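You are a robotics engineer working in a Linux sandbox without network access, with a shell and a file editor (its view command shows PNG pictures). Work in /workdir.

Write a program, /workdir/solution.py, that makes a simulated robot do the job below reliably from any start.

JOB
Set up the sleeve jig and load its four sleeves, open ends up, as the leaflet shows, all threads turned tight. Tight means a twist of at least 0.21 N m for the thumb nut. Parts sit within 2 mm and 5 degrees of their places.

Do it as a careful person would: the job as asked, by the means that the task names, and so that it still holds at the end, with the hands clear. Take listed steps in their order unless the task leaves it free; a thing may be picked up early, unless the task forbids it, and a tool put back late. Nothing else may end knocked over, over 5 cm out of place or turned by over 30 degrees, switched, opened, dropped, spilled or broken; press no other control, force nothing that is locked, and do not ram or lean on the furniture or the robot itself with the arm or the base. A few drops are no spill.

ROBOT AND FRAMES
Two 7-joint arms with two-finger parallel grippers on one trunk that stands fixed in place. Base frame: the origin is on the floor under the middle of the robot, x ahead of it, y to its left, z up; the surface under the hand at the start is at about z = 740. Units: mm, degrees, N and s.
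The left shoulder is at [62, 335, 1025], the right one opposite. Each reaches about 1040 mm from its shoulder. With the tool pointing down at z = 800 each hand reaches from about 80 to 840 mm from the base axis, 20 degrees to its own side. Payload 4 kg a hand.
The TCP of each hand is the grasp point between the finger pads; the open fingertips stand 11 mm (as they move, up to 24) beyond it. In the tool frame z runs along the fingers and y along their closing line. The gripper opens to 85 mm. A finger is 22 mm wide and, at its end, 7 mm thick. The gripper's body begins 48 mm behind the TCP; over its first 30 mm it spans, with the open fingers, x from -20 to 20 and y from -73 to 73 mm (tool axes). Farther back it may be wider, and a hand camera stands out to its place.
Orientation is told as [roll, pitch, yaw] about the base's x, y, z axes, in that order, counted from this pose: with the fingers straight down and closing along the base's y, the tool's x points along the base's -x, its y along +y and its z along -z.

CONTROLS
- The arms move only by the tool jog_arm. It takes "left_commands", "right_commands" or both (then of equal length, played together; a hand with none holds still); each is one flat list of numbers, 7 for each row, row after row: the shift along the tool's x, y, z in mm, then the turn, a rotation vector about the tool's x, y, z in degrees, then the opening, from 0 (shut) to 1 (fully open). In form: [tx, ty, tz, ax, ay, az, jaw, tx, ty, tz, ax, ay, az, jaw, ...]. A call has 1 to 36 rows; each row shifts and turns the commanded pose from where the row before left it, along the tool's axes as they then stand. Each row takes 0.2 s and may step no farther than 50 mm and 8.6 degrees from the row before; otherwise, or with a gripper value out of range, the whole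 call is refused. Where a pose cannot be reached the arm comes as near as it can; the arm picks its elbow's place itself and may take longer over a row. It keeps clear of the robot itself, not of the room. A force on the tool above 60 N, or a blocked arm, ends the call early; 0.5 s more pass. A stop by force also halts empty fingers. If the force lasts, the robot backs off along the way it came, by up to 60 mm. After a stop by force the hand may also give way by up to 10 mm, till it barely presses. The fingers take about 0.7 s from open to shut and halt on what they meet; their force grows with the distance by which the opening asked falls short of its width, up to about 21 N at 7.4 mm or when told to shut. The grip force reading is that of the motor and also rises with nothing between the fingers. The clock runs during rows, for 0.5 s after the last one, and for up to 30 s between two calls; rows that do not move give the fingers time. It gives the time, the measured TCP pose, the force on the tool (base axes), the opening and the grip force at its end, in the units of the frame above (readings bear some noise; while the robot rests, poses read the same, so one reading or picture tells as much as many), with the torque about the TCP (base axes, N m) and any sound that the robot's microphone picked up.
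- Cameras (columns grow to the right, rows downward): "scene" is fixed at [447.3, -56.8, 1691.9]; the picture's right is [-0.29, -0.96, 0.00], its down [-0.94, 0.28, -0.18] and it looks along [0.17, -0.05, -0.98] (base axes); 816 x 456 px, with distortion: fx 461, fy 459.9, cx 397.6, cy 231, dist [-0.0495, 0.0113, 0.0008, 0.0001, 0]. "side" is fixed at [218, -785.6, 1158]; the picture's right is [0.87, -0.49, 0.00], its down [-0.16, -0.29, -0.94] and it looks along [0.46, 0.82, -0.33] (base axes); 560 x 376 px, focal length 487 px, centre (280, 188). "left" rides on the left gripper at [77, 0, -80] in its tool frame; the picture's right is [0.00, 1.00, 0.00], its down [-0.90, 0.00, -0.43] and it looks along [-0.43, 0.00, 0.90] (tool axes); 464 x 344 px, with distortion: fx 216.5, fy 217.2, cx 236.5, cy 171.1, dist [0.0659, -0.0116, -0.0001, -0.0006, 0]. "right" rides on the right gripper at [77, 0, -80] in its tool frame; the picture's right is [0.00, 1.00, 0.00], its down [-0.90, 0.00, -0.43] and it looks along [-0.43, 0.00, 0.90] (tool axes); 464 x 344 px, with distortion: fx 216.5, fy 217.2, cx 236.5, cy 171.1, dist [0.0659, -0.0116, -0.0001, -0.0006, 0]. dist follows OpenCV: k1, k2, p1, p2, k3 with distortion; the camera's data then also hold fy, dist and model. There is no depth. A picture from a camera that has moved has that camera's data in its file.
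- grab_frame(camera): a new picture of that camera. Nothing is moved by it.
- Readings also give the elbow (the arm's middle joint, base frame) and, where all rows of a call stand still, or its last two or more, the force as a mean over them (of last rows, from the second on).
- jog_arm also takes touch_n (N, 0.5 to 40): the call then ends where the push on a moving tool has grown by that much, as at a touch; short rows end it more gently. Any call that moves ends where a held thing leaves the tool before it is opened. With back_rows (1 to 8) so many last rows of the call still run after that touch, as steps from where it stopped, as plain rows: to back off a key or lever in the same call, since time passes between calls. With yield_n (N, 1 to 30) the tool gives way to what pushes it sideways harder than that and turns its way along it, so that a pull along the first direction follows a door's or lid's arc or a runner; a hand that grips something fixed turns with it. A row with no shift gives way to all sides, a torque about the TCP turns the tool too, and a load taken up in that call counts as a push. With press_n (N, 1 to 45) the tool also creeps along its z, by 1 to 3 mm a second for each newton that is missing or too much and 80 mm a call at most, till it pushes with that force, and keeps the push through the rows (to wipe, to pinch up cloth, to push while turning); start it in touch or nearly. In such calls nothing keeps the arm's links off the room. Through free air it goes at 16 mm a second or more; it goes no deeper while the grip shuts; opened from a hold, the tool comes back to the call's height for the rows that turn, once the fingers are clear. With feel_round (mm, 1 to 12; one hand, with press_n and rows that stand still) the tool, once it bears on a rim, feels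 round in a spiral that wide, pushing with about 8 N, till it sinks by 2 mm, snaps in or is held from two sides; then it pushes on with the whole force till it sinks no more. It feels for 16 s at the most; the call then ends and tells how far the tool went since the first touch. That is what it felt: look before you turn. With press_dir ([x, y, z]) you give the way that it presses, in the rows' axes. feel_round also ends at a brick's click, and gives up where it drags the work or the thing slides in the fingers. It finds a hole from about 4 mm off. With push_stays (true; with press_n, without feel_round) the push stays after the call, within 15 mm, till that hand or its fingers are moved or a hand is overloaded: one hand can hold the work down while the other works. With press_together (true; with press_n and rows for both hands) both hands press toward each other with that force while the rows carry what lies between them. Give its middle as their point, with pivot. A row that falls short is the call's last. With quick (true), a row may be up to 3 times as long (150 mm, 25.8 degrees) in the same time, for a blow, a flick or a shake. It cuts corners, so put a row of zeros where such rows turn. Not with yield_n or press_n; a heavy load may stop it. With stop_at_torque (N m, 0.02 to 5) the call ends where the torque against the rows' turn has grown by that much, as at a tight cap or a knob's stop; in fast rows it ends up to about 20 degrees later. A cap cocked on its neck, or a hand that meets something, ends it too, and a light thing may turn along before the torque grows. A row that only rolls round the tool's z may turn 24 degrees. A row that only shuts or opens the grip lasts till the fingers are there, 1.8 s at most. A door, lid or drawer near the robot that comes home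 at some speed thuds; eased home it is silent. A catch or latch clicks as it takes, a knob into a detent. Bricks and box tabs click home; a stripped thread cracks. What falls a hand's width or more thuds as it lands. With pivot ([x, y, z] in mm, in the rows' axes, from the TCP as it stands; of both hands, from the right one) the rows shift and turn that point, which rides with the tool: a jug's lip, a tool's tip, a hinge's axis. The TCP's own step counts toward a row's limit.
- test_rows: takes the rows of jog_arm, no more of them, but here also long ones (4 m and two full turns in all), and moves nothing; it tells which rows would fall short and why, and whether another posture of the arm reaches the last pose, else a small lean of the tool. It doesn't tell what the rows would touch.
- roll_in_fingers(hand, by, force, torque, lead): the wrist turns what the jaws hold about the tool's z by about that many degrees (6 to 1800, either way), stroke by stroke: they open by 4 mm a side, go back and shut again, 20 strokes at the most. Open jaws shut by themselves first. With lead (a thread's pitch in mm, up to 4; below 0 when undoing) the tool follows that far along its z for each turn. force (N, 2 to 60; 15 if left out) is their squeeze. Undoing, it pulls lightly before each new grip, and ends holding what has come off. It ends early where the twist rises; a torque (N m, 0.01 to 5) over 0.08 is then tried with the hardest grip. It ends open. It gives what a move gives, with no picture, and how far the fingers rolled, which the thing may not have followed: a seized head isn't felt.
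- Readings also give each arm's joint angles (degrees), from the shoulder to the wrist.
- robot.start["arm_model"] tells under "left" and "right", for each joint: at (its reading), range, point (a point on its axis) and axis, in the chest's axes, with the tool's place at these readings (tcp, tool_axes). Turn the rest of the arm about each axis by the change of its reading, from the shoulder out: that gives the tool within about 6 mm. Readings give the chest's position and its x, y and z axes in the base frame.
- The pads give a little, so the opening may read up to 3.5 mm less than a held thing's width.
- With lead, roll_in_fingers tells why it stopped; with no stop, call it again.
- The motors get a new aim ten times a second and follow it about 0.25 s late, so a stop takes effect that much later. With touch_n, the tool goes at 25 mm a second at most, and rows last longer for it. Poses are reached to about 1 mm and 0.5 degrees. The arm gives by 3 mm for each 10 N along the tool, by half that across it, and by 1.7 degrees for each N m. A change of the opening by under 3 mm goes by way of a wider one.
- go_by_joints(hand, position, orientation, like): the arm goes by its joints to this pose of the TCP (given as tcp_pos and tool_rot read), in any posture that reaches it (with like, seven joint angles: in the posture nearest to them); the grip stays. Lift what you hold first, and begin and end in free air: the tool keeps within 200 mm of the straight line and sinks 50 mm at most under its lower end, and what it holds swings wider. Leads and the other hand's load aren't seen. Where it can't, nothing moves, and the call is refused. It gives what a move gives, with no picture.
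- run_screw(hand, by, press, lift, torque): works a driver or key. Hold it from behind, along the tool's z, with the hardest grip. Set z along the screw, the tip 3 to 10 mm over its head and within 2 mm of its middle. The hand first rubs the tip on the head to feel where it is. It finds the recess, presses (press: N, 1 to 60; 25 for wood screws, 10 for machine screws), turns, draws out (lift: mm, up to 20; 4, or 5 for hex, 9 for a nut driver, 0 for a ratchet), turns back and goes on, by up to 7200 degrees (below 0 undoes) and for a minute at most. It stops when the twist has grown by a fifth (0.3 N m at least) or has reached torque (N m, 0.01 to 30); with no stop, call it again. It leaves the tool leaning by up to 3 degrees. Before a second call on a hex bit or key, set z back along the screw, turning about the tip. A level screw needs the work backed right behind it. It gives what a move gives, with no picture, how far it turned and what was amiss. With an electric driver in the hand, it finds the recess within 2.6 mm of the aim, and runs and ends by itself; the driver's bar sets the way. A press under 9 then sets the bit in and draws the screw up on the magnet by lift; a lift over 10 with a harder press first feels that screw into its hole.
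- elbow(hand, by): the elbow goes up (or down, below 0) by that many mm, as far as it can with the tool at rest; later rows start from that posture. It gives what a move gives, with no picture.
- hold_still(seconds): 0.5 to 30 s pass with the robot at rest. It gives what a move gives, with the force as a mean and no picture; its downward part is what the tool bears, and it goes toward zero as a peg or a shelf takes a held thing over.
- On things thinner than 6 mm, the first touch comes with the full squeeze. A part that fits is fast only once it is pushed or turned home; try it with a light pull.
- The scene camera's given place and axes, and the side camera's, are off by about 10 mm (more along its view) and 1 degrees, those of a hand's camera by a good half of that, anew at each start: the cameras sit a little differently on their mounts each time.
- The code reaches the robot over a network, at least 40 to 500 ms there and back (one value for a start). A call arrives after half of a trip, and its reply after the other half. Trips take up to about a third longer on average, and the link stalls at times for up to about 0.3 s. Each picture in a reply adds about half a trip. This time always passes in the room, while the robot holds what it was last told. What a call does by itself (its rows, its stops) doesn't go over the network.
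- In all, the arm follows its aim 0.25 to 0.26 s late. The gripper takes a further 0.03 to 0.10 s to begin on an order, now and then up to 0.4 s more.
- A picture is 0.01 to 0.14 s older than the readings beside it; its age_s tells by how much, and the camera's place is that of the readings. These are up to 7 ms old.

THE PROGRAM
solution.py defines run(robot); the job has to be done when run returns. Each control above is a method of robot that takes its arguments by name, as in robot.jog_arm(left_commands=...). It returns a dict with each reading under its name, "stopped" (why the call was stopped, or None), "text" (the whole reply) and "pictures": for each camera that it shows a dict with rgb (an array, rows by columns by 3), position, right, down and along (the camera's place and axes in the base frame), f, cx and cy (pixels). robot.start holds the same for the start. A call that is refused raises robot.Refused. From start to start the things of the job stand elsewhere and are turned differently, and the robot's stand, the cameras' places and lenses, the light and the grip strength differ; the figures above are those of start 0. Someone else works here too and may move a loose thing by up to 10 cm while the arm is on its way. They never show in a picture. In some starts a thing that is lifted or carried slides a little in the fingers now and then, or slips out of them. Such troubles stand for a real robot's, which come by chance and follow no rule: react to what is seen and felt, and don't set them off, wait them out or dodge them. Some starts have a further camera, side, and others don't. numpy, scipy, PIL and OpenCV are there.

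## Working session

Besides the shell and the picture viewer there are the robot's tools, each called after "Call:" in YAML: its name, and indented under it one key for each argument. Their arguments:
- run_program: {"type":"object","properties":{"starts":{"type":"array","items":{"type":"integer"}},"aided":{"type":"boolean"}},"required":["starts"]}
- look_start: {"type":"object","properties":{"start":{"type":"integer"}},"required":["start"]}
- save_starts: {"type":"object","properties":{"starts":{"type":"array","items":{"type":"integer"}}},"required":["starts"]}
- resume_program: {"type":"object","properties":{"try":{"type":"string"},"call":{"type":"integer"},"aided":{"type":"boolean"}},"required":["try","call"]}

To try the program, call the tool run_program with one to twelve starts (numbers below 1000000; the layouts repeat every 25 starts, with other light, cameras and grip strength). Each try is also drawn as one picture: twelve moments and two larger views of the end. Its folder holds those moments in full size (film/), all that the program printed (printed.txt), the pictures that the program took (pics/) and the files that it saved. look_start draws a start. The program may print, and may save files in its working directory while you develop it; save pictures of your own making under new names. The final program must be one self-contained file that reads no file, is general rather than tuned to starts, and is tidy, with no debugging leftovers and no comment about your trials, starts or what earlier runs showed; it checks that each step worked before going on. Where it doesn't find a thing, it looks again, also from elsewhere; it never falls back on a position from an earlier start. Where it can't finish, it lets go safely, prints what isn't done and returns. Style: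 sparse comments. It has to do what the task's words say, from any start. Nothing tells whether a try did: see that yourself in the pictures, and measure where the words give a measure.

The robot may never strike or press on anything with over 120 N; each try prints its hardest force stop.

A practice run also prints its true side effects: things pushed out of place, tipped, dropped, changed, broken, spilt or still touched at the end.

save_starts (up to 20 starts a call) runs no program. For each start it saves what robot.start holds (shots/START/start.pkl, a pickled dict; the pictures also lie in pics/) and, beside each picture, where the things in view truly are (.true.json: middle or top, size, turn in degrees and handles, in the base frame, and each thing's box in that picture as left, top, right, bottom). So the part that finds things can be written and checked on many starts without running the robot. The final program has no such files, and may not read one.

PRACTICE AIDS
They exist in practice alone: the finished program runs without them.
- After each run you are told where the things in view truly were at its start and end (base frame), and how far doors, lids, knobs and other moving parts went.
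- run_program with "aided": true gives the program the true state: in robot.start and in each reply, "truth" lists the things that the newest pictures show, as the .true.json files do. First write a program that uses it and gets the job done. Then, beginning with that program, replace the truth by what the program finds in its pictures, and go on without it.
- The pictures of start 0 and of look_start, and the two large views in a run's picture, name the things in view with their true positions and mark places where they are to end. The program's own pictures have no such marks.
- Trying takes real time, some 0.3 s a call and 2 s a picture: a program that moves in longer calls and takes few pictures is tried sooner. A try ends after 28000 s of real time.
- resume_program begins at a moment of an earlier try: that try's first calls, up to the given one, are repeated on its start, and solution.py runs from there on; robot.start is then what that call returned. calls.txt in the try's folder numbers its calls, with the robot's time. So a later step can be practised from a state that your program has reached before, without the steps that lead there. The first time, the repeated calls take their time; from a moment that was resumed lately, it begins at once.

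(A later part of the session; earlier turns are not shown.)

```bash
cd /workdir; cat dev/p2_vision.py
```

```text
# Shapes, in mm. The jig's origin is midway between the discs' top faces; its y runs to the left.
BENCH = -45.0
PLATE_TOP = -33.0
POCKET_FLOOR = -12.0
POST_SHOULDER = 24.0
BRIDGE_TOP = 34.0
STUD_TOP = 41.0
NEST_FLOOR = -4.5
HOLDER = np.array([10.0, -225.0, -19.0])
HOLE_FLOOR = -20.0
OTHER_STATION = -368.0
HOLDER_HOLES = grid([-22, 22], [-20, 20], [0])
POSTS = (128.0, -128.0)
STATIONS = ((74.0, "blue", "aluminium"), (30.0, "red", "copper"), (-30.0, "blue", "aluminium"), (-74.0, "red", "copper"))


@functools.lru_cache(maxsize=None)
def ring(radius, z, count, y=0.0):
    a = np.arange(count) * 2 * np.pi / count
    return np.c_[radius * np.cos(a), y + radius * np.sin(a), 0 * a + z, -np.sin(a), np.cos(a), 0 * a]


def segment(a, b, count):
    a, b = np.array(a, float), np.array(b, float)
    return np.c_[a + (np.arange(count)[:, None] + 0.5) / count * (b - a), np.tile(unit(b - a), (count, 1))]


def rectangle(half_x, half_y, z, spacing):
    corners = [(half_x, half_y, z), (-half_x, half_y, z), (-half_x, -half_y, z), (half_x, -half_y, z)]
    return np.vstack([segment(a, b, int(norm(np.subtract(a, b)) / spacing))
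                      for a, b in zip(corners, corners[1:] + corners[:1])])


def jig_outline(eye):
    return np.vstack([ring(45.7, 0, 90, y) for y in (-52, 52)] + [ring(12.2, 0, 28, y) for y, _, _ in STATIONS])


def holder_outline(eye):
    return np.vstack([rectangle(40, 37.5, 0, 4)] + [ring(5, 0, 12) + np.r_[hole, 0, 0, 0] for hole in HOLDER_HOLES])


class Cylinder:
    """A round part: (radius, length) sections from its top or open end, at +z, downward."""

    def __init__(self, name, colour, sections, bore, grip_depth):
        self.name, self.colour, self.bore, self.grip_depth = name, colour, bore, grip_depth
        self.radius, self.height = sections[0][0], sum(length for _, length in sections)
        self.width, self.half = 2 * self.radius, np.array([self.radius, self.radius, self.height / 2])
        levels = self.height / 2 - np.cumsum([0] + [length for _, length in sections])
        self.sections = [(radius, top, bottom) for (radius, _), top, bottom in zip(sections, levels, levels[1:])]
        self.surface = np.vstack([ring(radius, z, 12)[:, :3] for radius, top, bottom in self.sections
                                  for z in np.linspace(top, bottom, 2 + int((top - bottom) / 6))])

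    def outline(self, eye):
        parts, distance = [], norm(eye[:2])
        for radius, top, bottom in self.sections:
            count = int(np.clip(3.3 * radius, 20, 40))
            for end, z in ((1, top), (-1, bottom)):
                if end * (eye[2] - z) < 0.15 * norm(eye) or (end > 0 and radius < self.radius):
                    arc = ring(radius, z - 0.15 * end * self.radius ** 0.5, count)
                    parts.append(arc[arc[:, :2] @ eye[:2] > radius ** 2])
                else:
                    parts.append(ring(0.96 * radius, z, count))
                    if self.bore > 4 and (end > 0 or radius < self.radius):
                        parts.append(ring(self.bore, z, 20))
            if distance > 0.2 * norm(eye):
                for side in (1, -1):
                    foot = radius * heading(bearing(eye) + side * np.degrees(np.arccos(min(radius / distance, 1))))
                    parts.append(segment(foot + bottom * Z, foot + top * Z, int((top - bottom) / 2.2)))
        points = np.vstack(parts)
        below = np.maximum(self.sections[0][2] - points[:, 2:3], 0) * (eye[2] > 0)
        crossing = points[:, :2] + (eye[:2] - points[:, :2]) * below / (abs(eye[2]) + below + 1)
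        return points[(norm(crossing) > self.radius) | (norm(points[:, :2]) > 0.9 * self.radius)
                      | (points[:, 2] > self.sections[0][2]) | (eye[2] < self.sections[0][2])]


class Bar:
    """The guide bridge, its length along y. It is the same either way up and either way round."""
    name, colour, width, height, radius = "guide bridge", "grey", 30.0, 10.0, 0.0
    half = np.array([15.0, 144.0, 5.0])
    holes = POSTS + tuple(y for y, _, _ in STATIONS)
    surface = grid([-15, 15], steps(144, 8), [-5, 5])

    def outline(self, eye):
        face, side = 5 * np.sign(eye[2] + 1e-9), 15 * np.sign(eye[0])
        parts = [rectangle(14.8, 143.8, face, 4)] + [ring(6.0, face, 16, y) for y in self.holes]
        if abs(eye[0]) > 30:
            parts.append(segment((side, -144, -face), (side, 144, -face), 36))
        return np.vstack(parts)


NESTS = {colour: Cylinder(f"{colour} nest", colour, [(11.0, 26.0)], 6.0, 12.0) for colour in ("red", "blue")}
SLEEVES = {metal: Cylinder(f"{metal} sleeve", metal, [(4.0, 65.0)], 3.3, 17.0) for metal in ("copper", "aluminium")}
NUT = Cylinder("thumb nut", "brass", [(14.0, 10.5), (8.5, 5.5)], 4.9, 13.5)
BRIDGE = Bar()


def finger_hulls(opening):
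    """Corner points of the convex pieces of both fingers, in the tool frame."""
    half, tip = opening / 2, tip_length(opening)
    pieces = [(11, [(half, tip), (half + 7.5, tip), (half + 8, tip - 15), (half + 15, tip - 38), (half, tip - 38)]),
              (18, [(half + 1, tip - 39), (half + 19, tip - 37), (62 + half / 4, -56), (62 + half / 4, -80), (12, -80)])]
    return [np.array([(x, side * y, z) for y, z in profile for x in (-depth, depth)])
            for depth, profile in pieces for side in (1, -1)]


class View:
    """A picture of a hand camera. `mount` is the correction to where that camera is said to sit."""

    def __init__(self, picture, mount, tool, opening):
        self.focal = np.array([picture["f"], picture.get("fy", picture["f"])])
        self.centre = np.array([picture["cx"], picture["cy"]])
        self.dist = np.array(picture.get("dist", np.zeros(5)), float)
        self.stated = Pose(picture["position"], np.c_[picture["right"], picture["down"], picture["along"]])
        self.tool, self.opening = tool, opening
        self.raw = cv2.GaussianBlur(picture["rgb"].astype(np.float32), (0, 0), 0.6)
        self.size = np.array(self.raw.shape[1::-1])
        self.remount(mount)
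        self.sort_colours()
        self.find_edges()

    def remount(self, mount):
        self.camera = self.stated @ Pose(mount[:3], turn(mount[3:]))
        self.free = np.zeros(self.raw.shape[:2], bool)
        self.free[2:-2, 3:-2] = True
        self.free = self.without(map(self.tool, finger_hulls(self.opening))).free

    def without(self, hulls):
        """This view with the convex bodies blanked out."""
        view, mask = copy.copy(self), self.free.astype(np.uint8)
        for hull in hulls:
            hull = hull[self.camera.local(hull)[:, 2] > 0]
            if len(hull):
                cv2.fillConvexPoly(mask, cv2.convexHull(np.round(self.project(hull)).astype(np.int32)), 0)
        view.free = mask > 0
        return view

    def past(self, solids, point):
        """This view without the solids that stand in front of the point."""
        def in_front(solid):
            gap = solid.distance(point)
            away = unit(solid.distance(point + 0.1 * np.eye(3)) - gap)
            return gap > 0 and (self.camera.pos - point) @ away < -gap and solid.distance(sight).min() < 40
        sight = np.linspace(point, self.camera.pos, 20)
        return self.without(solid.corners(0.5) for solid in solids if in_front(solid))

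    def sort_colours(self):
        """Colour classes, with the green mat as the reference for the colour cast."""
        smooth = cv2.GaussianBlur(self.raw, (0, 0), 0.7) + 4
        red, blue = np.log(smooth[..., 0] / smooth[..., 1]), np.log(smooth[..., 2] / smooth[..., 1])
        mat = (red < -0.17) & (red > -0.8) & (blue < 0.08) & (smooth[..., 1] > 50)
        self.light = smooth[..., 1] / (np.median(smooth[..., 1][mat]) if mat.any() else 128)
        if mat.sum() > 500:
            unclipped = np.clip((259 - smooth[..., 1:].max(-1)) / 20, 0, 1)
            red = red - unclipped * (np.median(red[mat]) + 0.36)
            blue = blue - unclipped * (np.median(blue[mat]) + 0.25)
        pale = (np.abs(red) < 0.21) & (np.abs(blue + 0.03) < 0.25) & (self.light > 0.6)
        self.colours = {
            "bench": (np.abs(red + 0.42) < 0.22) & (np.abs(blue + 0.25) < 0.2) & (self.light > 0.2),
            "grey": pale,
            "aluminium": pale,
            "red": (red > 0.4) & (blue > -0.4 * red),
            "blue": (blue > 0.25) & (red < -0.3),
            "copper": (red > 0.25) & (blue < np.minimum(-0.25, -0.4 * red)),
            "brass": (red < 0.4) & (((red > -0.12) & (blue < np.where(smooth[..., 0] > 235, -0.17, -0.36)))
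                                    | ((red > -0.35) & (blue < -0.55))),
        }

    def find_edges(self):
        """Edge direction (doubled angle) times a strength that saturates."""
        image = np.log(self.raw + 30)
        gx, gy = (cv2.Sobel(image, cv2.CV_32F, *d, scale=1 / 8) for d in ((1, 0), (0, 1)))
        field = np.dstack([(gx * gx - gy * gy).sum(-1), 2 * (gx * gy).sum(-1)])
        strength = norm(field)[..., None]
        self.field = cv2.GaussianBlur(field / (strength + 0.07 ** 2), (0, 0), 0.8)

    def project(self, points, camera=None):
        q = (camera or self.camera).local(points)
        x, y = q[..., 0] / np.maximum(q[..., 2], 1), q[..., 1] / np.maximum(q[..., 2], 1)
        k1, k2, p1, p2, k3 = self.dist
        r = np.minimum(x * x + y * y, 2.5)
        gain = 1 + r * (k1 + r * (k2 + r * k3)) + 2 * (p1 * y + p2 * x)
        return np.clip(np.stack([x * gain + p2 * r, y * gain + p1 * r], -1) * self.focal + self.centre, -3000, 3000)

    def ray(self, pixel):
        matrix = np.array([[self.focal[0], 0, self.centre[0]], [0, self.focal[1], self.centre[1]], [0, 0, 1]])
        return unit(self.camera.rot @ [*cv2.undistortPoints(np.array([[pixel]], float), matrix, self.dist).ravel(), 1])

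    def on_level(self, pixel, z):
        ray = self.ray(pixel)
        return self.camera.pos + ray * (z - self.camera.pos[2]) / min(ray[2], -0.05)

    def at(self, image, pixels):
        index = np.clip(np.round(pixels), 0, self.size - 1).astype(int)
        return image[index[..., 1], index[..., 0]]

    def sees(self, points):
        return self.at(self.free, self.project(points))

    def share(self, colour, points):
        """The part of the visible points that has this colour."""
        pixels = self.project(points)
        seen = self.at(self.free, pixels)
        return self.at(self.colours[colour], pixels)[seen].sum() / max(seen.sum(), 0.3 * len(points))

    def trace(self, outline, pose, floor=-np.inf):
        """The outline's visible points in its own frame, their pixels and their normals in the picture."""
        model = outline(pose.local(self.camera.pos))
        points = pose(model[:, :3])
        pixels = self.project(points)
        tangents = unit(self.project(pose(model[:, :3] + 0.1 * model[:, 3:])) - pixels)
        keep = self.at(self.free, pixels) & (points[:, 2] > floor)
        return model[keep, :3], pixels[keep], np.c_[tangents[:, 1], -tangents[:, 0]][keep]

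    def edge_match(self, pixels, normals):
        doubled = np.c_[normals[:, 0] ** 2 - normals[:, 1] ** 2, 2 * normals[:, 0] * normals[:, 1]]
        return (self.at(self.field, pixels) * doubled).sum(-1) * self.at(self.free, pixels)

    def nearest_edges(self, pixels, normals, span):
        """The strongest edge near each pixel along its normal, and whether there is one."""
        t = steps(span + 1, 0.25)
        xy = pixels[:, None] + normals[:, None] * t[:, None]
        profile = np.stack([map_coordinates(self.raw[..., c], [xy[..., 1], xy[..., 0]], order=1, mode="nearest")
                            for c in range(3)], -1)
        slope, t = norm(profile[:, 4:] - profile[:, :-4]), t[2:-2]
        best = np.clip((slope * np.exp(-0.5 * (t / span) ** 2)).argmax(1), 2, len(t) - 3)
        before, peak, after = (slope[np.arange(len(best)), best + d] for d in (-2, 0, 2))
        offset = t[best] + np.clip(0.25 * (before - after) / np.minimum(before - 2 * peak + after, -1e-6), -0.5, 0.5)
        found = (peak > 3 + 0.02 * profile.mean((1, 2))) & (peak >= before) & (peak >= after)
        return pixels + normals * offset[:, None], found


def search(views, outline, poses, shifts, floor=-np.inf):
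    """The pose and shift at which the outline lies best on edges, with its score."""
    best = (-1.0, poses[0])
    for pose in poses:
        total, count = np.zeros(len(shifts)), 0
        for view in views:
            points, _, normals = view.trace(outline, pose, floor)
            total += view.edge_match(view.project(pose(points) + shifts[:, None]), normals).sum(-1)
            count += len(points)
        score = total / max(count, 30)
        if score.max() > best[0]:
            best = (score.max(), pose + shifts[score.argmax()])
    return best


def matches(view, outline, pose, span, floor=-np.inf):
    points, pixels, normals = view.trace(outline, pose, floor)
    if not len(points):
        return points, pixels, normals, 0
    edges, found = view.nearest_edges(pixels, normals, span)
    return points[found], edges[found], normals[found], len(points)


def refine(views, outline, pose, spread, axes=np.eye(3), floor=-np.inf, spans=(3, 2, 1.5, 1.2)):
    """Fits the outline to edges. `spread` is the doubt in shift and turn about `axes`.

    Returns the pose and the part of the outline that lies on an edge."""
    spread, twist = np.maximum(spread, 1e-3), np.zeros(6)
    for span in spans:
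        found = [matches(view, outline, pose.nudged(twist, axes), span, floor) for view in views]

        def errors(twist):
            moved = pose.nudged(twist, axes)
            return np.concatenate([((view.project(moved(points)) - edges) * normals).sum(1)
                                   for view, (points, edges, normals, _) in zip(views, found)])
        for _ in range(3):
            error = errors(twist)
            slope = np.stack([errors(twist + 0.01 * d) - error for d in np.eye(6)], 1) / 0.01
            weight = 1 / (1 + (error / (0.3 * span)) ** 2)
            twist = twist - np.linalg.solve(slope.T * weight @ slope + np.diag(spread ** -2),
                                            slope.T @ (weight * error) + twist / spread ** 2)
    return pose.nudged(twist, axes), (np.abs(errors(twist)) < 0.7).sum() / max(sum(f[3] for f in found), 30)


def spot_jig(view, z):
    """Looks for the two discs on the level z."""
    places = grid(np.arange(300, 950, 3), np.arange(-600, 450, 3), [z])
    places = places[view.sees(places)]
    middle = Pose(view.on_level(view.centre * [1, 0.7], z))
    rim = ring(45.7, 0, 32)
    normals = view.project(middle(rim[:, :3] + 0.1 * rim[:, 3:])) - view.project(middle(rim[:, :3]))
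    score = view.edge_match(view.project(places[:, None] + rim[:, :3]), unit(normals[:, ::-1] * [1, -1])).mean(1)
    peaks = []
    for _ in range(8):
        peaks.append(places[score.argmax()])
        score[norm(places - peaks[-1]) < 15] = -1
    best = (0.0, None)
    for a, b in itertools.combinations(peaks, 2):
        if abs(norm(a - b) - 104) < 14:
            pose = Pose((a + b) / 2, turn(((bearing(a - b)) % 180 - 90) * Z))
            best = max(best, fit_jig([view], pose, 6)[::-1], key=lambda fit: fit[0])
    return Pose([*best[1].pos[:2], z], best[1].levelled().rot) if best[0] > 0.5 else None


def fit_jig(views, guess, doubt):
    poses = [guess.nudged(np.r_[0, 0, dz, 0, 0, yaw]) for dz in (-9, -4.5, 0, 4.5, 9) for yaw in (-2, 0, 2)]
    _, pose = search(views, jig_outline, poses, grid(steps(doubt, 1.5), steps(doubt, 1.5), [0]))
    return refine(views, jig_outline, pose, [9, 9, 9, 1, 1, 3])


def calibrate(views, jig, jig_known):
    """The camera's mount and the jig's pose from several views of the jig, and how well they agree."""
    found = []
    for view in views:
        pose, support = fit_jig([view], jig, 21)
        found.append(matches(view, jig_outline, pose, 1.5) if support > 0.45 else None)
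    views, found = [v for v, f in zip(views, found) if f], [f for f in found if f]
    if len(views) < 2:
        return np.zeros(6), jig, 0.0
    spread = np.r_[8, 8, 8, 1.5, 1.5, 1.5, [1, 1, 0.3, 0.02] if jig_known else [50, 50, 0.3, 50]]

    def jig_at(p):
        return jig.nudged(np.r_[p[6:9], 0, 0, p[9]])

    def errors(p):
        mount, pose = Pose(p[:3], turn(p[3:6])), jig_at(p)
        return np.concatenate([((view.project(pose(points), view.stated @ mount) - edges) * normals).sum(1)
                               for view, (points, edges, normals, _) in zip(views, found)] + [0.3 * p / spread])
    p = least_squares(errors, np.zeros(10), loss="soft_l1").x
    for span in (2, 1.5, 1.2):
        for view in views:
            view.remount(p[:6])
        found = [matches(view, jig_outline, jig_at(p), span) for view in views]
        p = least_squares(errors, p, loss="cauchy", f_scale=0.3).x
    return p[:6], jig_at(p), (np.abs(errors(p)[:-10]) < 0.7).sum() / sum(f[3] for f in found)


def blobs(view, colour):
    """Middle pixel and area of each patch of this colour."""
    mask = cv2.morphologyEx((view.colours[colour] & view.free).astype(np.uint8), cv2.MORPH_CLOSE, np.ones((3, 3), np.uint8))
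    _, _, stats, middles = cv2.connectedComponentsWithStats(mask)
    return [(middle, area) for middle, area in zip(middles[1:], stats[1:, 4]) if area > 15]


class Chart:
    """Several views laid together on one level, seen from above."""
    CELL = 2.0

    def __init__(self, views, centre, z, reach=440):
        side = steps(reach, self.CELL)
        self.places = (grid(side, side, [0]) + [centre[0], centre[1], z]).reshape(len(side), len(side), 3)
        seen, bench, pale = np.zeros((3, len(side), len(side)), np.float32)
        for view in views:
            pixels = view.project(self.places)
            weight = view.at(view.free, pixels) * unit(view.camera.pos - self.places)[..., 2] ** 4
            seen += weight
            bench += weight * view.at(view.colours["bench"], pixels)
            pale += weight * view.at(view.colours["grey"], pixels)
        self.bench, self.pale = bench / (seen + 1e-3), pale / (seen + 1e-3)

    def best_match(self, pale_boxes, bench_boxes, yaws, allowed):
        """Where boxes (x, y, half x, half y) are best filled with pale and with bench colour."""
        side = steps(max(max(abs(x) + hx, abs(y) + hy) for x, y, hx, hy in pale_boxes + bench_boxes) * 1.15, self.CELL)
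        cells = grid(side, side, [0]).reshape(len(side), len(side), 3)
        allowed, best = allowed(self.places), (-1.0, None)
        for yaw in yaws:
            local, score = cells @ turn(yaw * Z), allowed.astype(np.float32)
            for layer, boxes in ((self.pale, pale_boxes), (self.bench, bench_boxes)):
                kernel = sum((np.abs(local[..., 0] - x) <= hx) & (np.abs(local[..., 1] - y) <= hy) for x, y, hx, hy in boxes)
                score = score * cv2.filter2D(layer, -1, (kernel / kernel.sum()).astype(np.float32))
            if score.max() > best[0]:
                best = (score.max(), Pose(self.places.reshape(-1, 3)[score.argmax()], turn(yaw * Z)))
        return best

    def is_bare(self, points):
        index = np.clip(np.round((points - self.places[0, 0]) / self.CELL), 0, len(self.bench) - 1).astype(int)
        return self.bench[index[:, 0], index[:, 1]].mean() > 0.85
```

```bash
cd /workdir; cat dev/p3_hand.py dev/p4_world.py
```

```text
class Hand:
    """One arm, its gripper and its camera."""

    def __init__(self, robot, name):
        self.robot, self.name = robot, name
        self.side = 1 if name == "left" else -1
        start = robot.start
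        self.shoulder = start["chest position"] + np.array(start["arm_model"][name]["point"][1]) @ start["chest axes"]
        self.mount = np.zeros(6)
        self.jig = None
        self.jaw = 85.0
        self.load = self.lost = None
        self.parked = False
        self.read(start)
        self.lose_aim()
        camera = start["pictures"][name]
        self.eye, self.gaze = self.pose.local(camera["position"]), np.array(camera["along"]) @ self.pose.rot

    def lose_aim(self):
        self.aim, self.doubt = self.pose, 4.0

    def read(self, reply):
        def get(key):
            return reply[f"{self.name}_{key}"]
        rot = Rotation.from_euler("xyz", get("tool_rot"), degrees=True).as_matrix() @ TOOL_DOWN
        self.pose = Pose(get("tcp_pos"), rot)
        self.opening = get("opening")
        self.last_joint = get("joint angles")[6]
        self.force = np.array(reply.get(f"{self.name}_mean force", get("wrist_force")))
        self.torque = np.array(get("ft_torque"))
        return reply

    def call(self, control, **arguments):
        try:
            return self.read(getattr(self.robot, control)(**arguments))
        except self.robot.Refused as refusal:
            raise Setback(f"the {self.name} hand refused: {refusal}")

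    def to_wrist(self, pose):
        return pose.pos - WRIST_TO_TCP * pose.axis - self.shoulder

    def outward(self, point):
        return unit(flat(point - self.shoulder))

    def winding(self, pose):
        """How far the last joint is turned from the stop at which the camera faces the shoulder."""
        return (self.side * (yaw_and_lean(pose.rot)[0] - bearing(self.to_wrist(pose))) + 15) % 360 - 15

    def reaches(self, pose):
        wrist = self.to_wrist(pose)
        distance, hinge = norm(wrist), cross(Z, unit(flat(wrist)))
        if not 250 < distance < REACH:
            return False
        dip = np.arccos((distance ** 2 + FOREARM ** 2 - UPPER_ARM ** 2) / (2 * distance * FOREARM))
        forearm = turn(np.degrees(dip) * hinge) @ unit(wrist)
        margin = 40 * abs(pose.axis @ hinge)
        return (pose.axis @ cross(hinge, forearm) > 0.05 and angle(pose.axis, forearm) < 111
                and 8 + margin < self.winding(pose) < 315 - margin)

    def drawn_in(self, pose):
        """The pose, brought toward the shoulder if it is too far off."""
        wrist = self.to_wrist(pose)
        return pose + -unit(flat(wrist)) * max(0.0, norm(flat(wrist)) - np.sqrt(REACH ** 2 - wrist[2] ** 2) + 1)

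    def facing(self, point, winding, lean=0.0):
        """A tool orientation over the point, leaning away from the shoulder."""
        out = self.outward(point)
        return tool_rot(bearing(out) + self.side * winding, lean * cross(out, Z))

    def peering(self, point, direction, distance):
        """The pose in which the camera looks at the point from that direction."""
        away = unit(flat(direction))
        rot = tool_rot(bearing(-away), (angle(direction, Z) - angle(self.gaze, Z)) * cross(Z, away))
        return Pose(point + distance * direction - rot @ self.eye, rot)

    def path(self, start, goal, wound, step):
        yaw0, lean0 = yaw_and_lean(start.rot)
        yaw1, lean1 = yaw_and_lean(goal.rot)
        spin = (yaw1 - yaw0 + 180) % 360 - 180
        if abs(spin) > 20:
            needed = self.side * (self.winding(goal) - wound) + bearing(self.to_wrist(goal)) - bearing(self.to_wrist(start))
            spin += 360 * round((needed - spin) / 360)
        count = int(np.ceil(max(norm(goal.pos - start.pos) / step, (abs(spin) + norm(lean1 - lean0)) / 8.0, 1e-3)))
        speed = np.ones(count) if count < 3 else np.r_[0.35, 0.7, np.ones(count - 2), 0.7, 0.35]
        return [Pose(start.pos + s * (goal.pos - start.pos), tool_rot(yaw0 + s * spin, lean0 + s * (lean1 - lean0)))
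                for s in np.cumsum(speed) / speed.sum()]

    def play(self, poses, **options):
        """Sends the poses as rows. Returns True if a touch, or the torque asked for, ended them."""
        for first in range(0, len(poses), 36):
            batch = poses[first:first + 36]
            reply = self.call("jog_arm", **self.rows(batch), **options)
            stopped = reply["stopped"] or ""
            short = any("out of reach" in key for key in reply)
            if "on the row's line" in stopped:
                way = unit(batch[-1].pos - self.aim.pos)
                self.aim = Pose(self.aim.pos + way * (way @ (self.pose.pos - self.aim.pos)), batch[-1].rot)
                self.doubt += 0.3
            elif stopped or short:
                self.lose_aim()
            else:
                self.aim = batch[-1]
            if self.load and ("left the tool" in stopped or self.opening < 3):
                self.lost, self.load = self.load.kind, None
                raise Setback(f"the {self.lost.name} slipped out of the fingers")
            if "asked" in stopped:
                return True
            if stopped or short:
                raise Setback(f"the {self.name} hand was stopped: {stopped or 'out of reach'}")
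        return False

    def course(self, goals, step):
        poses, start = [], self.aim
        wound = self.winding(start)
        wound += 360 * round((165 - self.last_joint - wound) / 360)
        for goal in goals:
            poses += self.path(start, goal, wound, step)
            start, wound = goal, self.winding(goal)
        return poses

    def rows(self, poses):
        moves = [a.inverse() @ b for a, b in zip([self.aim] + poses, poses)]
        rows = [float(v) for move in moves for v in (*move.pos, *turn_of(move.rot), min(self.jaw / 85.0, 1.0))]
        return {f"{self.name}_commands": rows}

    def can_go(self, *goals):
        poses = self.course(goals, 40)
        return "fall short" not in self.robot.test_rows(**self.rows(poses[::-1 - len(poses) // 36][::-1]))["text"]

    def move(self, *goals, step=None):
        """Goes through the poses in free air and comes to rest at the last."""
        self.doubt += 0.02 + (0.003 * norm(goals[-1].pos - self.aim.pos)) ** 2
        self.play(self.course(goals, step or (25 if self.load else 42)) + [goals[-1]] * 2)
        gain = self.doubt / (self.doubt + 0.4)
        self.aim = self.aim.nudged(gain * np.r_[self.pose.pos - self.aim.pos, turn_of(self.pose.rot @ self.aim.rot.T)])
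        self.doubt *= 1 - gain

    def settle(self, goal, tolerance=0.55):
        """Works off what the joints' friction leaves of the way to a pose near by."""
        for gain in (1.0, 0.7, 0.7, 0.5):
            shift, twist = goal.pos - self.pose.pos, turn_of(goal.rot @ self.pose.rot.T)
            if norm(shift * [1, 1, 0.5]) < tolerance and norm(twist) < 0.45:
                return
            target = self.aim.nudged(gain * np.r_[shift, twist])
            self.play(self.course([target], 10) + [target])

    def feel(self, goal, force, step=5.0):
        """Goes slowly to the pose. Returns True if a touch ended that."""
        return self.play(self.course([goal], step) + [goal], touch_n=force)

    def press(self, poses, force, **options):
        """Goes through the poses while pushing downward, then eases off."""
        down = [float(v) for v in -Z @ self.pose.rot]
        self.call("jog_arm", **self.rows(poses), press_n=force, press_dir=down, **options)
        self.lose_aim()

    def feel_for_hole(self, width):
        self.press([self.aim] * 2, 10, feel_round=width)

    def wiggle(self, degrees):
        swings = degrees * np.sin(np.linspace(0, 2 * np.pi, 25))
        self.press([self.aim.nudged(np.r_[0, 0, 0, 0, 0, yaw]) for yaw in swings], 5)

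    def screw(self, lead, torque):
        """Turns a nut down for as long as one call allows, and unwinds the wrist. Returns the angle."""
        self.load = None
        reply = self.call("roll_in_fingers", hand=self.name, by=1800, lead=lead, torque=torque)
        self.jaw = self.opening
        self.lose_aim()
        unwind = self.side * (self.last_joint - np.clip(self.last_joint, -70, 70))
        self.move(self.aim.nudged(np.r_[0, 0, 0, 0, 0, unwind]))
        return reply["fingers rolled"]

    def resists(self, torque):
        """Whether the gripped thing withstands this clockwise twist."""
        return self.play([self.aim.turned(degrees * Z) for degrees in range(2, 40, 2)], stop_at_torque=torque)

    def open(self, width):
        self.jaw, self.load = width, None
        self.play([self.aim])

    def shut(self):
        self.jaw = 0.0
        self.play([self.aim])

    def look(self):
        picture = self.robot.grab_frame(camera=self.name)["pictures"][self.name]
        return View(picture, self.mount, self.pose, self.opening)


class Solid:
    """A box whose upright edges are rounded by `radius`."""

    def __init__(self, pose, half, radius=0.0):
        self.pose, self.half, self.radius = pose, np.array(half, float), radius

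    def distance(self, points):
        q = np.abs(self.pose.local(points)) - self.half
        around = q[..., :2] + self.radius
        side = norm(np.maximum(around, 0)) + np.minimum(around.max(-1), 0) - self.radius
        return np.hypot(np.maximum(side, 0), np.maximum(q[..., 2], 0)) + np.minimum(np.maximum(side, q[..., 2]), 0)

    def corners(self, margin=0.0):
        rim = ring(self.radius + margin, 0, 24)[:, :3]
        inner = self.half + [-self.radius, -self.radius, margin]
        return self.pose((grid(*[(-1, 1)] * 3)[:, None] * inner + rim).reshape(-1, 3))


class Thing(Solid):
    def __init__(self, kind, pose):
        super().__init__(pose, kind.half, kind.radius)
        self.kind = kind


class Slot:
    """A part's place in the jig's frame. Its foot meets the jig at `entry`; `rim` is the surface round it."""

    def __init__(self, kind, y, bottom, entry, rim, max_lean):
        self.kind, self.depth, self.rim, self.max_lean = kind, entry - bottom, rim, max_lean
        self.seat = Pose([0, y, bottom + kind.height / 2])
        self.thing, self.done = None, False

    def __str__(self):
        y = self.seat.pos[1]
        return self.kind.name + (f" {abs(y):.0f} mm {'left' if y > 0 else 'right'} of the middle" if y else "")


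def fixtures(jig, holder):
    def block(frame, x, y, half_x, half_y, low, high, radius=0.0):
        return Solid(frame @ Pose([x, y, (low + high) / 2]), (half_x, half_y, (high - low) / 2), radius)
    solids = [block(jig, 0, 0, 2000, 2000, BENCH - 100, BENCH), block(jig, 0, 0, 57.5, 150, BENCH, PLATE_TOP),
              block(jig, 30, OTHER_STATION - 300, 102, 300, BENCH, 15),
              block(holder, 0, 0, 40, 37.5, -26, 0), block(holder, 0, 0, 66, 11, -26, -20)]
    for side in (1, -1):
        solids += [block(jig, 0, 52 * side, 46.5, 46.5, PLATE_TOP, 0, 46.5), block(jig, 135, 100 * side, 30, 7, BENCH, -31),
                   block(jig, 0, 128 * side, 9, 9, PLATE_TOP, POST_SHOULDER, 9), block(jig, 0, 128 * side, 4, 4, 0, STUD_TOP, 4)]
        solids += [block(jig, x, 137 * side, 6, 6, PLATE_TOP, -29, 6) for x in (-44, 44)]
    return solids


def leaflet_solid(lower_edge):
    return Solid(lower_edge @ Pose([0, 0, 0], turn(30 * Y)) @ Pose([20, 0, 148]), (22, 218, 155))


@functools.lru_cache
def hand_cloud(opening):
    """Points on the outside of the fingers, the gripper, its camera and the wrist, in the tool frame."""
    points = []
    for hull, spacing in zip(finger_hulls(opening), (5, 5, 11, 11)):
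        profile = hull[::2]
        for a, b in zip(profile, np.roll(profile, -1, 0)):
            line = np.linspace(a, b, int(norm(b - a) / spacing) + 2)[:-1]
            points += [line * [across, 1, 1] for across in np.linspace(-1, 1, int(2 * abs(a[0]) / spacing) + 1)]
    points += [ring(radius, z, 16)[:, :3] for radius, z in ((38, -78), (40, -110), (48, -150), (48, -200), (50, -260), (55, -320))]
    points += [grid([62, 80, 98], [-18, 0, 18], [-70, -90, -112]), grid([60, 90, 120], [-40, 0, 40], [-130, -165]),
               grid([-62], [-28, 0, 28], [-95, -120, -145])]
    return np.vstack(points)


def gaps(points, solids, limit):
    """The distance from the points to each solid that may be within the limit."""
    middle = points.mean(0)
    size = norm(points - middle).max()
    return np.array([solid.distance(points).min() for solid in solids if solid.distance(middle) < size + limit] + [limit])


def crowding(points, solids):
    near = gaps(points, solids, 10.0)
    return np.inf if near.min() < 0.5 else 0.6 * (np.maximum(10 - near, 0) ** 2).sum()


def lean_of(tool):
    return angle(tool.axis, -Z)


def lowest(kind, pose):
    return pose(kind.surface)[:, 2].min()


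def lowest_fingertip(tool, span):
    return tool(grid([-11, 11], [-span / 2 - 11, span / 2 + 11], [tip_length(span)]))[:, 2].min()


def gripping(tips, closing, along, span, floor):
    """The tool pose with its fingertips at a point, or as far above it as the floor asks."""
    tool = Pose(tips - tip_length(span) * along, np.c_[cross(closing, along), closing, along])
    return tool + max(0.0, floor - lowest_fingertip(tool, span)) * Z


def bridge_grasps(pose, floor):
    """Grips across the bridge's width; if it is far rolled over, upright grips that reach down round all of it."""
    length = pose.rot[:, 1]
    across = unit(cross(length, Z))
    down = cross(length, across)
    rolled = (np.degrees(np.arctan2(pose.axis @ across, -pose.axis @ down)) + 90) % 180 - 90
    square, deep = (turn(rolled * length), 10) if abs(rolled) < 12 else (np.eye(3), 14)
    for side, roll, pitch, shift in itertools.product((1, -1), steps(20, 5), steps(24, 12), steps(50, 25)):
        rot = square @ turn(roll * length) @ turn(pitch * across)
        span = np.ptp(pose(BRIDGE.surface) @ rot @ across)
        tool = gripping(pose.pos + shift * length + deep * rot @ down, side * rot @ across, rot @ down, span, floor)
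        yield tool, span, 3 * abs(roll) + (1 + abs(rolled) / 12) * abs(pitch) + 0.8 * abs(shift)


def side_grasps(kind, pose, floor, slants=(0, 10, 20, 30, 36, 42, 48, 60, 75, 90, 105, 120, 132, 138, 150, 165, 180)):
    """Grips across a round part, with the fingers at a slant to its axis."""
    _, top, bottom = kind.sections[0]
    spine = pose(np.arange(bottom + 0.5, top)[:, None] * Z)
    level = unit(cross(Z, pose.axis)) if abs(pose.axis[2]) < 0.999 else Y
    for spin, slant in itertools.product(range(0, 360, 15), slants):
        closing = turn(spin * pose.axis) @ level
        forward = cross(closing, pose.axis)
        sine, cosine = np.sin(np.radians(slant)), np.cos(np.radians(slant))
        along = sine * forward - cosine * pose.axis
        if angle(along, -Z) > MAX_LEAN or abs(closing[2]) > 0.55:
            continue
        deep = min(kind.height - 1.5, 24 if abs(cosine) > 0.6 else kind.height / 2 + 11)
        across = 9 * sine if slant < 125 else min(9 * sine, max(kind.radius - 1.5 + 11 * cosine, 0))
        depths = [(kind.grip_depth, 0)] * (slant < 40) + [(deep, 5)] * (slant > 25)
        for (depth, extra), side, offset in itertools.product(depths, (1, -1), (0, 4, -4)):
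            tips = pose.pos + np.copysign(1, cosine) * (kind.height / 2 - depth + 11 * sine) * pose.axis + across * forward
            tool = gripping(tips + offset * cross(closing, along), side * closing, along, kind.width, floor)
            x, _, z = tool.local(spine).T
            contact = ((np.abs(x) < 11) & (z < tip_length(kind.width))).sum()
            if contact >= 4:
                yield tool, kind.width, lean_of(tool) + extra + 4 * abs(offset) + 4 * max(0, 9 - contact) + 60 * abs(closing[2])


def end_grasps(kind, pose, floor):
    """Grips on the two ends of a lying part."""
    across = unit(cross(pose.axis, Z))
    for side, lean, offset in itertools.product((1, -1), steps(30, 15), steps(8, 4)):
        along = turn(lean * pose.axis) @ cross(pose.axis, across)
        tool = gripping(pose.pos + 9 * along + offset * across, side * pose.axis, along, kind.height, floor)
        if tool.local(pose.pos)[2] < tip_length(kind.height) - 1:
            yield tool, kind.height, 30 + lean_of(tool) + 2 * abs(offset)


def grasps(thing):
    """Ways to grip a thing: (tool pose, width between the pads, cost)."""
    kind, pose = thing.kind, thing.pose
    floor = lowest(kind, pose) + (0.7 if kind in SLEEVES.values() else 1.5)
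    if kind is BRIDGE:
        return list(bridge_grasps(pose, floor))
    return [*side_grasps(kind, pose, floor), *(end_grasps(kind, pose, floor) if abs(pose.axis[2]) < 0.3 else ())]


def held(thing, tool, span):
    """The thing in the tool's frame, as pads this far apart hold it."""
    pose = tool.inverse() @ thing.pose
    if thing.kind is BRIDGE:
        pose = pose.turned(180 * Y) if pose.axis[2] > 0 else pose
        length = unit(pose.rot[:, 1] * [1, 0, 1])
        up = Y if span < 18 else unit(pose.axis * [1, abs(pose.axis[1]) > 0.12, 1])
        rot = np.c_[unit(cross(length, up)), length, unit(cross(cross(length, up), length))]
    elif abs(pose.axis[1]) > 0.7:
        rot = turn(-90 * np.sign(pose.axis[1]) * X)
    else:
        axis = unit(pose.axis * [1, 0, 1])
        rot = np.c_[cross(Y, axis), Y, axis]
    return Thing(thing.kind, Pose(pose.pos * [1, 0, 1], rot))


def seatings(seat, load):
    """The tool poses that put the held part at `seat`."""
    back = load.pose.inverse()
    tools = [seat.turned(spin * Z) @ back for spin in range(0, 360, 180 if load.kind is BRIDGE else 15)]
    return [tool for tool in tools if lean_of(tool) < MAX_LEAN]


def nearest_seating(seat, load, tool):
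    if load.kind is BRIDGE:
        tools = [seat.turned(spin * Z) @ load.pose.inverse() for spin in (0, 180)]
        return max(tools, key=lambda pose: np.trace(pose.rot.T @ tool.rot))
    part = tool @ load.pose
    return Pose(seat.pos, turn(swing(part.axis, seat.axis)) @ part.rot) @ load.pose.inverse()


def resting(kind, place, tilt, yaw=0.0):
    """The pose of a part that stands (tilt 0), lies (90) or stands on its head (180) on this place."""
    pose = Pose(place, turn(yaw * Z) @ turn(tilt * Y))
    return pose + (pose.pos[2] - lowest(kind, pose)) * Z


def headroom(tool, opening):
    """How high the fingertips are, or the rest of the hand less a margin if that is lower."""
    cloud = hand_cloud(round(opening + 9))
    return (tool(cloud)[:, 2] - 5 * (cloud[:, 2] < -40)).min()


def best_rest(load, room):
    """The most upright tilt at which the held part can be put on the bench with this much headroom."""
    for tilt in (0, 90) if load.kind is not BRIDGE else (0, 15, 30, 45):
        if any(headroom(tool, load.kind.width) > room and (load.kind is not BRIDGE or abs(tool.rot[2, 1]) < 0.4)
               for tool in seatings(resting(load.kind, np.zeros(3), tilt), load)):
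            return tilt
    return 180 if load.kind is not BRIDGE else 54
```

```bash
cd /workdir; cat dev/p4b_find.py dev/p4c_round.py dev/wrap.py dev/inject.py dev/off.py
```

```text
def filled(views, kind, pose):
    """The part of the thing's body that shows its colour, in the view where that is largest."""
    return max(view.share(kind.colour, pose(0.8 * kind.surface)) for view in views)


def hidden(point, eye, solids):
    sight = np.linspace(point, eye, 60)
    return any(solid.distance(sight).min() < 0 for solid in solids)


def sightings(view, kind, solids):
    """Where patches of this part's colour, and of no more than its size, meet the solids; the largest first."""
    for pixel, area in sorted(blobs(view, kind.colour), key=lambda blob: -blob[1]):
        line = view.camera.pos + np.arange(40, 700, 2)[:, None] * view.ray(pixel)
        hit = (np.min([solid.distance(line + -min(kind.radius, 9) * Z) for solid in solids], 0) < 0).argmax()
        offset = view.camera.local(line[hit])
        size = area / view.focal.prod() * offset[2] ** 3 / norm(offset)
        if hit and 0.15 < size / (kind.width * max(kind.height, 20)) < 2.6:
            yield line[hit]


def fit_near(views, kind, pose, reach):
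    """Fits a part that has at most slid or rolled along the level that it is on."""
    yaws = steps(12, 3) if abs(pose.axis[2]) < 0.95 else [0]
    poses = [pose.nudged(np.r_[0, 0, 0, 0, 0, yaw]) for yaw in yaws]
    _, pose = search(views, kind.outline, poses, grid(steps(reach, 1), steps(reach, 1), [0]))
    return refine(views, kind.outline, pose, [3, 3, 0.3, 0.3, 0.3, 3 * (len(yaws) > 1)])


def fit_standing(view, kind, place, bench):
    """The score and pose of a part that stands on the bench where the view shows this place."""
    pose, support = fit_near([view], kind, Pose(view.on_level(view.project(place), bench + kind.height / 2)), 6)
    return support * filled([view], kind, pose), pose


def fit_bridge(views, guess):
    poses = [guess.nudged(np.r_[0, 0, 0, pitch, 0, yaw], guess.rot).turned(roll * Y)
             for roll in range(-75, 91, 15) for pitch in (-5, 0, 5) for yaw in (-1, 0, 1)]
    _, pose = search(views, BRIDGE.outline, poses, grid(steps(6, 2), steps(6, 3), steps(12, 4)) @ guess.rot.T)
    return refine(views, BRIDGE.outline, pose, [4, 4, 4, 3, 8, 2], pose.rot)


def spot_bridge(views, jig, leaflet):
    def allowed(places):
        return (leaflet.distance(places) > 12) & (jig.local(places)[..., 1] > OTHER_STATION)
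    chart = Chart(views, jig.pos, jig.pos[2] + BENCH + 20)
    score, pose = chart.best_match([(0, 0, 9, 135)], [(-24, 0, 4, 135), (24, 0, 4, 135), (0, 156, 12, 5), (0, -156, 12, 5)],
                                   np.arange(-90, 90, 2), allowed)
    return pose if score > 0.25 else None


def spot_leaflet(chart, jig):
    """The middle of the leaflet's lower edge."""
    def allowed(places):
        local = jig.local(places)
        return (local[..., 0] > 70) & (np.abs(local[..., 1]) < 200)
    score, pose = chart.best_match([(8, 0, 6, 200), (50, 0, 20, 180)], [(-6, 0, 4, 200), (6, 225, 4, 10), (6, -225, 4, 10)],
                                   np.arange(-24, 25, 1.5), allowed)
    return pose if score > 0.2 else None


def fit_holder(views, jig):
    _, pose = search(views, holder_outline, [jig @ Pose(HOLDER)], grid(steps(24, 1.5), steps(24, 1.5), [0]))
    return refine(views, holder_outline, pose, [3, 3, 0.5, 0, 0, 2])


def fit_held(view, load):
    """The held part's pose in the tool frame, allowing for a downward slide or a twist between the pads."""
    kind, tool = load.kind, view.tool
    closing, pads = tool.rot[:, 1], Pose([0, 0, 14])
    # One picture cannot tell distance, so the fit keeps to shifts across the line of sight.
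    sideways = unit(cross(closing, tool(load.pose.pos) - view.camera.pos))
    axes = np.c_[sideways, closing, cross(sideways, closing)]
    spread = [2, 0.4, 0, 0.4, 1.5, 0.4] if kind is BRIDGE else [0.5, 0.4, 0, 0.5, 1.0, 0.5]
    kept = refine([view], kind.outline, tool @ load.pose, spread, axes)
    poses = [tool @ pads.turned(tilt * Y) @ pads.inverse() @ load.pose for tilt in steps(30, 2)]
    _, pose = search([view], kind.outline, poses, np.arange(-3, 20)[:, None] * cross(closing, cross(closing, Z)))
    slid = refine([view], kind.outline, pose, spread, axes)
    _dbg('kept', kept[1], 'slid', slid[1], tool.local(slid[0].pos) - load.pose.pos)
    shift = norm(view.project(slid[0](kind.surface)) - view.project(kept[0](kind.surface))).max()
    pose, support = slid if slid[1] > kept[1] + 0.15 and shift > 3 else kept
    return tool.inverse() @ pose, support


class Patch:
    """The patches of a part's colour that a view shows near a place."""

    def __init__(self, view, kind, place):
        self.view, self.kind = view, kind
        reach = int((kind.height / 2 + 35) * view.focal[0] / max(view.camera.local(place)[2], 50))
        self.corner = np.clip(np.round(view.project(place)).astype(int) - reach, 0, view.size - 1)
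        window = np.s_[self.corner[1]:self.corner[1] + 2 * reach, self.corner[0]:self.corner[0] + 2 * reach]
        self.free = view.free[window]
        _, labels, stats, middles = cv2.connectedComponentsWithStats((view.colours[kind.colour][window] & self.free).astype(np.uint8))
        weight = stats[:, 4] / (1 + (3 * norm(middles + self.corner - view.project(place)) / reach) ** 2)
        weight[0] = 0
        self.mask = (labels == weight.argmax()) & (labels > 0)
        self.ray = view.ray(middles[weight.argmax()] + self.corner) if self.mask.sum() > 30 else None

    def overlap(self, pose):
        body = np.zeros(self.mask.shape, np.uint8)
        pixels = self.view.project(pose(0.97 * self.kind.surface)) - self.corner
        cv2.fillConvexPoly(body, cv2.convexHull(np.round(8 * pixels).astype(np.int32)), 1, shift=3)
        body = (body > 0) & self.free
        return (body & self.mask).sum() / max((body | self.mask).sum(), 1)


def openness(views, kind, pose):
    """How much darker the middle of the end at +z is than the metal beside it; None if no view faces that end."""
    top, total, weights = kind.height / 2, 0.0, 0.0
    middle = pose(np.vstack([ring(share * kind.bore, top, 8)[:, :3] for share in (0.2, 0.5)]))
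    face = pose(ring((kind.bore + kind.radius) / 2, top, 24)[:, :3])
    for view in views:
        facing = unit(view.camera.pos - pose(top * Z)) @ pose.axis
        if facing > 0.3 and view.sees(middle).all():
            inner, outer = (np.median(view.at(view.raw.max(-1), view.project(points))) + 8 for points in (middle, face))
            total, weights = total + facing ** 2 * np.log(outer / inner), weights + facing ** 2
    return total / weights if weights else None


def fit_round(views, kind, place):
    """A round part's pose, however it rests, from close views; and a score. Its ends may be swapped."""
    patches = [patch for patch in (Patch(view, kind, place) for view in views) if patch.ray is not None]
    if len(patches) < 2:
        return Pose(place), 0.0
    across = [np.eye(3) - np.outer(patch.ray, patch.ray) for patch in patches]
    centre = np.linalg.solve(sum(across) + 0.01 * np.eye(3),
                             sum(a @ patch.view.camera.pos for a, patch in zip(across, patches)) + 0.01 * place)

    def overlap(pose):
        return np.mean([patch.overlap(pose) for patch in patches])
    axes = [Z] + [turn(yaw * Z) @ turn(tilt * Y) @ Z for tilt, step in ((30, 45), (60, 30), (90, 15)) for yaw in range(0, 360, step)]
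    starts = []
    for pose in sorted((Pose(centre, frame_along(axis)) for axis in axes), key=overlap, reverse=True):
        if all(abs(pose.axis @ other.axis) < 0.85 for other in starts):
            starts.append(pose)
    fits = []
    for start in starts[:5] + [Pose(centre)]:
        twist = minimize(lambda t: -overlap(start.nudged(np.r_[t, 0], start.rot)), np.zeros(5), method="Nelder-Mead",
                         options={"initial_simplex": np.vstack([np.zeros(5), np.diag([4, 4, 4, 12, 12])]), "maxfev": 120}).x
        rough = start.nudged(np.r_[twist, 0], start.rot)
        for pose in (rough, rough.turned(180 * X)):
            _, pose = search(views, kind.outline, [pose], grid(*[steps(2, 1)] * 3))
            pose, support = refine(views, kind.outline, pose, [2, 2, 2, 6, 6, 0], pose.rot)
            fits.append((pose, support * overlap(pose)))
    return max(fits, key=lambda fit: fit[1])


def settled(views, kind, pose, levels):
    """The pose made square with the level that the part rests on, if the pictures allow that."""
    tilt = 90 * round(angle(pose.axis, Z) / 90)
    square = resting(kind, flat(pose.pos), tilt, bearing(pose.axis))
    floor = min(levels, key=lambda z: abs(square.pos[2] + z - pose.pos[2]))
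    square = square + floor * Z
    if angle(square.axis, pose.axis) > 16 or norm(square.pos - pose.pos) > 5:
        return pose
    square, support = refine(views, kind.outline, square, [3, 3, 0, 0, 0, 6])
    return square if support > 0.75 * refine(views, kind.outline, pose, np.zeros(6), spans=(1.2,))[1] else pose


def open_end_lead(views, kind, pose):
    """How much more the end at +z looks open than the other one."""
    ends = [openness(views, kind, end) for end in (pose, pose.turned(180 * X))]
    _dbg('ends', ends)
    first, second = (0.45 if end is None else end for end in ends)
    return first - second


# ---- development wrapper ----
import pickle as _pk, time as _tm, traceback as _tb
np.set_printoptions(precision=1, suppress=True, linewidth=200)
class _Rec:
    def __init__(s, robot):
        s._r = robot; s.start = robot.start; s.Refused = robot.Refused; s.log = [('start', {}, s._strip(robot.start))]; s.n = 0
        s.f = open('calls.log', 'w'); s.truth = None
    def _strip(s, rep):
        return {k: ({c: {a: b for a, b in p.items() if a != 'rgb'} for c, p in v.items()} if k == 'pictures' else v) for k, v in rep.items()}
    def __getattr__(s, name):
        def call(**k):
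            rep = getattr(s._r, name)(**k); s.n += 1
            s.log.append((name, k, s._strip(rep)))
            h = k.get('hand') or k.get('camera') or ('left' if 'left_commands' in k else 'right')
            ex = {a: (b[:110] if isinstance(b, str) else b) for a, b in rep.items() if not a.startswith(('left_', 'right_', 'chest', 'stopped in', 'stops so')) and a not in ('text', 'pictures', 'truth', 'clock', 'taken') and b is not None and 'joints allow' not in a}
            o = {a: b for a, b in k.items() if 'commands' not in a and a not in ('hand', 'camera')}
            if h + '_tcp_pos' in rep:
                g = lambda a: str(rep[h + '_' + a]).replace(',', '')
                print(s.n, rep['clock'], h[0], name[:4], o or '', g('tcp_pos'), g('tool_rot'), 'F', g('wrist_force'), 'Tz', rep[h + '_ft_torque'][2], 'o', g('opening'), 'j7', rep[h + '_joint angles'][6], ex or '', file=s.f, flush=True)
            else:
                print(s.n, h[0], name, ex or '', file=s.f, flush=True)
            if 'truth' in rep: s.truth = rep['truth']
            return rep
        return call
_real_run = run
def run(robot):
    global _REC
    _REC = r = _Rec(robot); t = _tm.time()
    try: _real_run(r)
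    finally:
        _pk.dump(r.log, open('log.pkl', 'wb')); print('real time', round(_tm.time() - t), 'cpu', round(_tm.process_time()))
def _dbg(*a):
    print(f'[{_REC.n} {_REC.clock():.0f}]', *[round(float(x), 2) if isinstance(x, float) else x for x in a], flush=True)
def _truth(kind, pose):
    t = _REC.truth
    if not t: return ''
    t = [q for q in (t['things'] if isinstance(t, dict) else t) if q['name'] == kind.name]
    if not t: return 'truth: none'
    q = min(t, key=lambda q: norm(q['centre'] - pose.pos))
    return f"truth-est {np.array(q['centre']) - pose.pos} tilt {q['tilt']} yaw {q['yaw']}"
_Rec.clock = lambda s: next(r['clock'] for _, _, r in s.log[::-1] if 'clock' in r)


# ---- development: deliberate drops ----
import random as _rnd
_P = dict(nest=0.35, bridge=0.4, nut=0.5, sleeve=0.6); _MAX = dict(nest=2, bridge=1, nut=2, sleeve=3); _NOSCREW = True
_count = dict.fromkeys(_P, 0); _play = Hand.play; _R = None
def _dropping_play(self, poses, **options):
    global _R
    _R = _R or _rnd.Random(int(sum(self.robot.start['left_tcp_pos']) * 10) + _SEED)
    key = self.load and self.load.kind.name.split()[-1]
    if key and not options and norm(flat(poses[-1].pos - self.aim.pos)) > 60 and _count[key] < _MAX[key] and _R.random() < _P[key]:
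        _count[key] += 1
        far = [i for i, p in enumerate(poses) if norm(flat(p.pos - self.aim.pos)) > 20 and norm(flat(p.pos - poses[-1].pos)) > 10]
        r = _R.choice(far); batch = (poses[:r + 5] + [poses[-1]] * 5)[:r + 5][:36]
        rows = self.rows(batch); c = rows[self.name + '_commands']
        for i in range(r, min(r + 3, len(batch))): c[7 * i + 6] = (self.opening + 10) / 85
        self.call('jog_arm', **rows); self.lose_aim(); self.play([self.aim]) if False else None
        _dbg('*** DROPPED', self.load.kind.name, 'near', batch[r].pos)
        self.lost, self.load = self.load.kind, None
        raise Setback('dropped on purpose')
    return _play(self, poses, **options)
Hand.play = _dropping_play
_SEED = 0
if _NOSCREW:
    Job.tighten = lambda self, hand, slot: None
    _seated = Job.is_seated
    Job.is_seated = lambda self, hand, slot, views: slot.kind is NUT or _seated(self, hand, slot, views)

def _work_on(self, step):
    for slot in step:
        for _ in range(8):
            try:
                if not slot.done:
                    _dbg('-----', slot)
                    self.fill(slot)
            except Setback as setback:
                print(f"{slot}: {setback}")
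                self.recover(slot)
                if 'was found' in str(setback): break
Job.work_on = _work_on
import sys,glob,pickle,cv2,numpy as np,time
def code(*names):
    g={'__name__':'sol'}
    exec(compile(''.join(open('/workdir/dev/'+n).read() for n in names),'sol','exec'),g); return g
np.set_printoptions(precision=2,suppress=True,linewidth=200)
def frames(run,g):
    """[(call number, hand, picture, tool pose, opening)] and the log"""
    log=pickle.load(open(f'/workdir/runs/{run}/log.pkl','rb'))
    files=[f for f in sorted(glob.glob(f'/workdir/runs/{run}/pics/*.png'),key=lambda f:int(f.split('/')[-1].split('_')[0])) if not f.split('/')[-1].startswith('000_')]
    out=[]; last=log[0][2]
    for n,(name,k,rep) in enumerate(log):
        if 'left_tcp_pos' in rep: last=rep
        if name=='grab_frame':
            h=k['camera']; pic=dict(rep['pictures'][h]); f=files[len(out)]; pic['rgb']=cv2.imread(f)[:,:,::-1].copy(); pic['file']=f
            if h not in('left','right'): out.append((n,h,pic,None,None)); continue
            rot=g['Rotation'].from_euler('xyz',last[h+'_tool_rot'],degrees=True).as_matrix()@g['TOOL_DOWN']
            out.append((n,h,pic,g['Pose'](last[h+'_tcp_pos'],rot),last[h+'_opening']))
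    return out,log
def things(log,upto=None):
    T={}
    for name,k,rep in log[:upto]:
        t=rep.get('truth')
        if t:
            for q in (t['things'] if isinstance(t,dict) else t): T[q['name'],tuple(q['centre'])]=q
    return list(T.values())
def show(v,items=(),sc=2,mask=False):
    im=cv2.resize(np.clip(v.raw[:,:,::-1],0,255).astype(np.uint8),None,fx=sc,fy=sc,interpolation=cv2.INTER_CUBIC)
    if mask:
        cs,_=cv2.findContours(cv2.resize(v.free.astype(np.uint8),im.shape[1::-1],interpolation=0),cv2.RETR_LIST,cv2.CHAIN_APPROX_NONE); cv2.drawContours(im,cs,-1,(0,255,255),1)
    for o,p in items:
        for u in v.trace(o,p)[1]: cv2.circle(im,(int(round((u[0]+.5)*sc-.5)),int(round((u[1]+.5)*sc-.5))),1 if sc>2 else 0,(255,0,255),-1)
    return im
def colours(v):
    im=np.zeros(v.raw.shape,np.uint8)
    for k,c in dict(bench=(0,90,0),grey=(200,200,200),brass=(0,255,255),copper=(0,120,255),red=(0,0,255),blue=(255,0,0)).items(): im[v.colours[k]]=c
    return im
def tile(ims,cols,out='/tmp/m.png'):
    h=max(i.shape[0] for i in ims); w=max(i.shape[1] for i in ims)
    W=np.zeros((h*((len(ims)+cols-1)//cols),w*cols,3),np.uint8)
    for k,i in enumerate(ims): W[h*(k//cols):h*(k//cols)+i.shape[0],w*(k%cols):w*(k%cols)+i.shape[1]]=i
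    cv2.imwrite(out,W)
```

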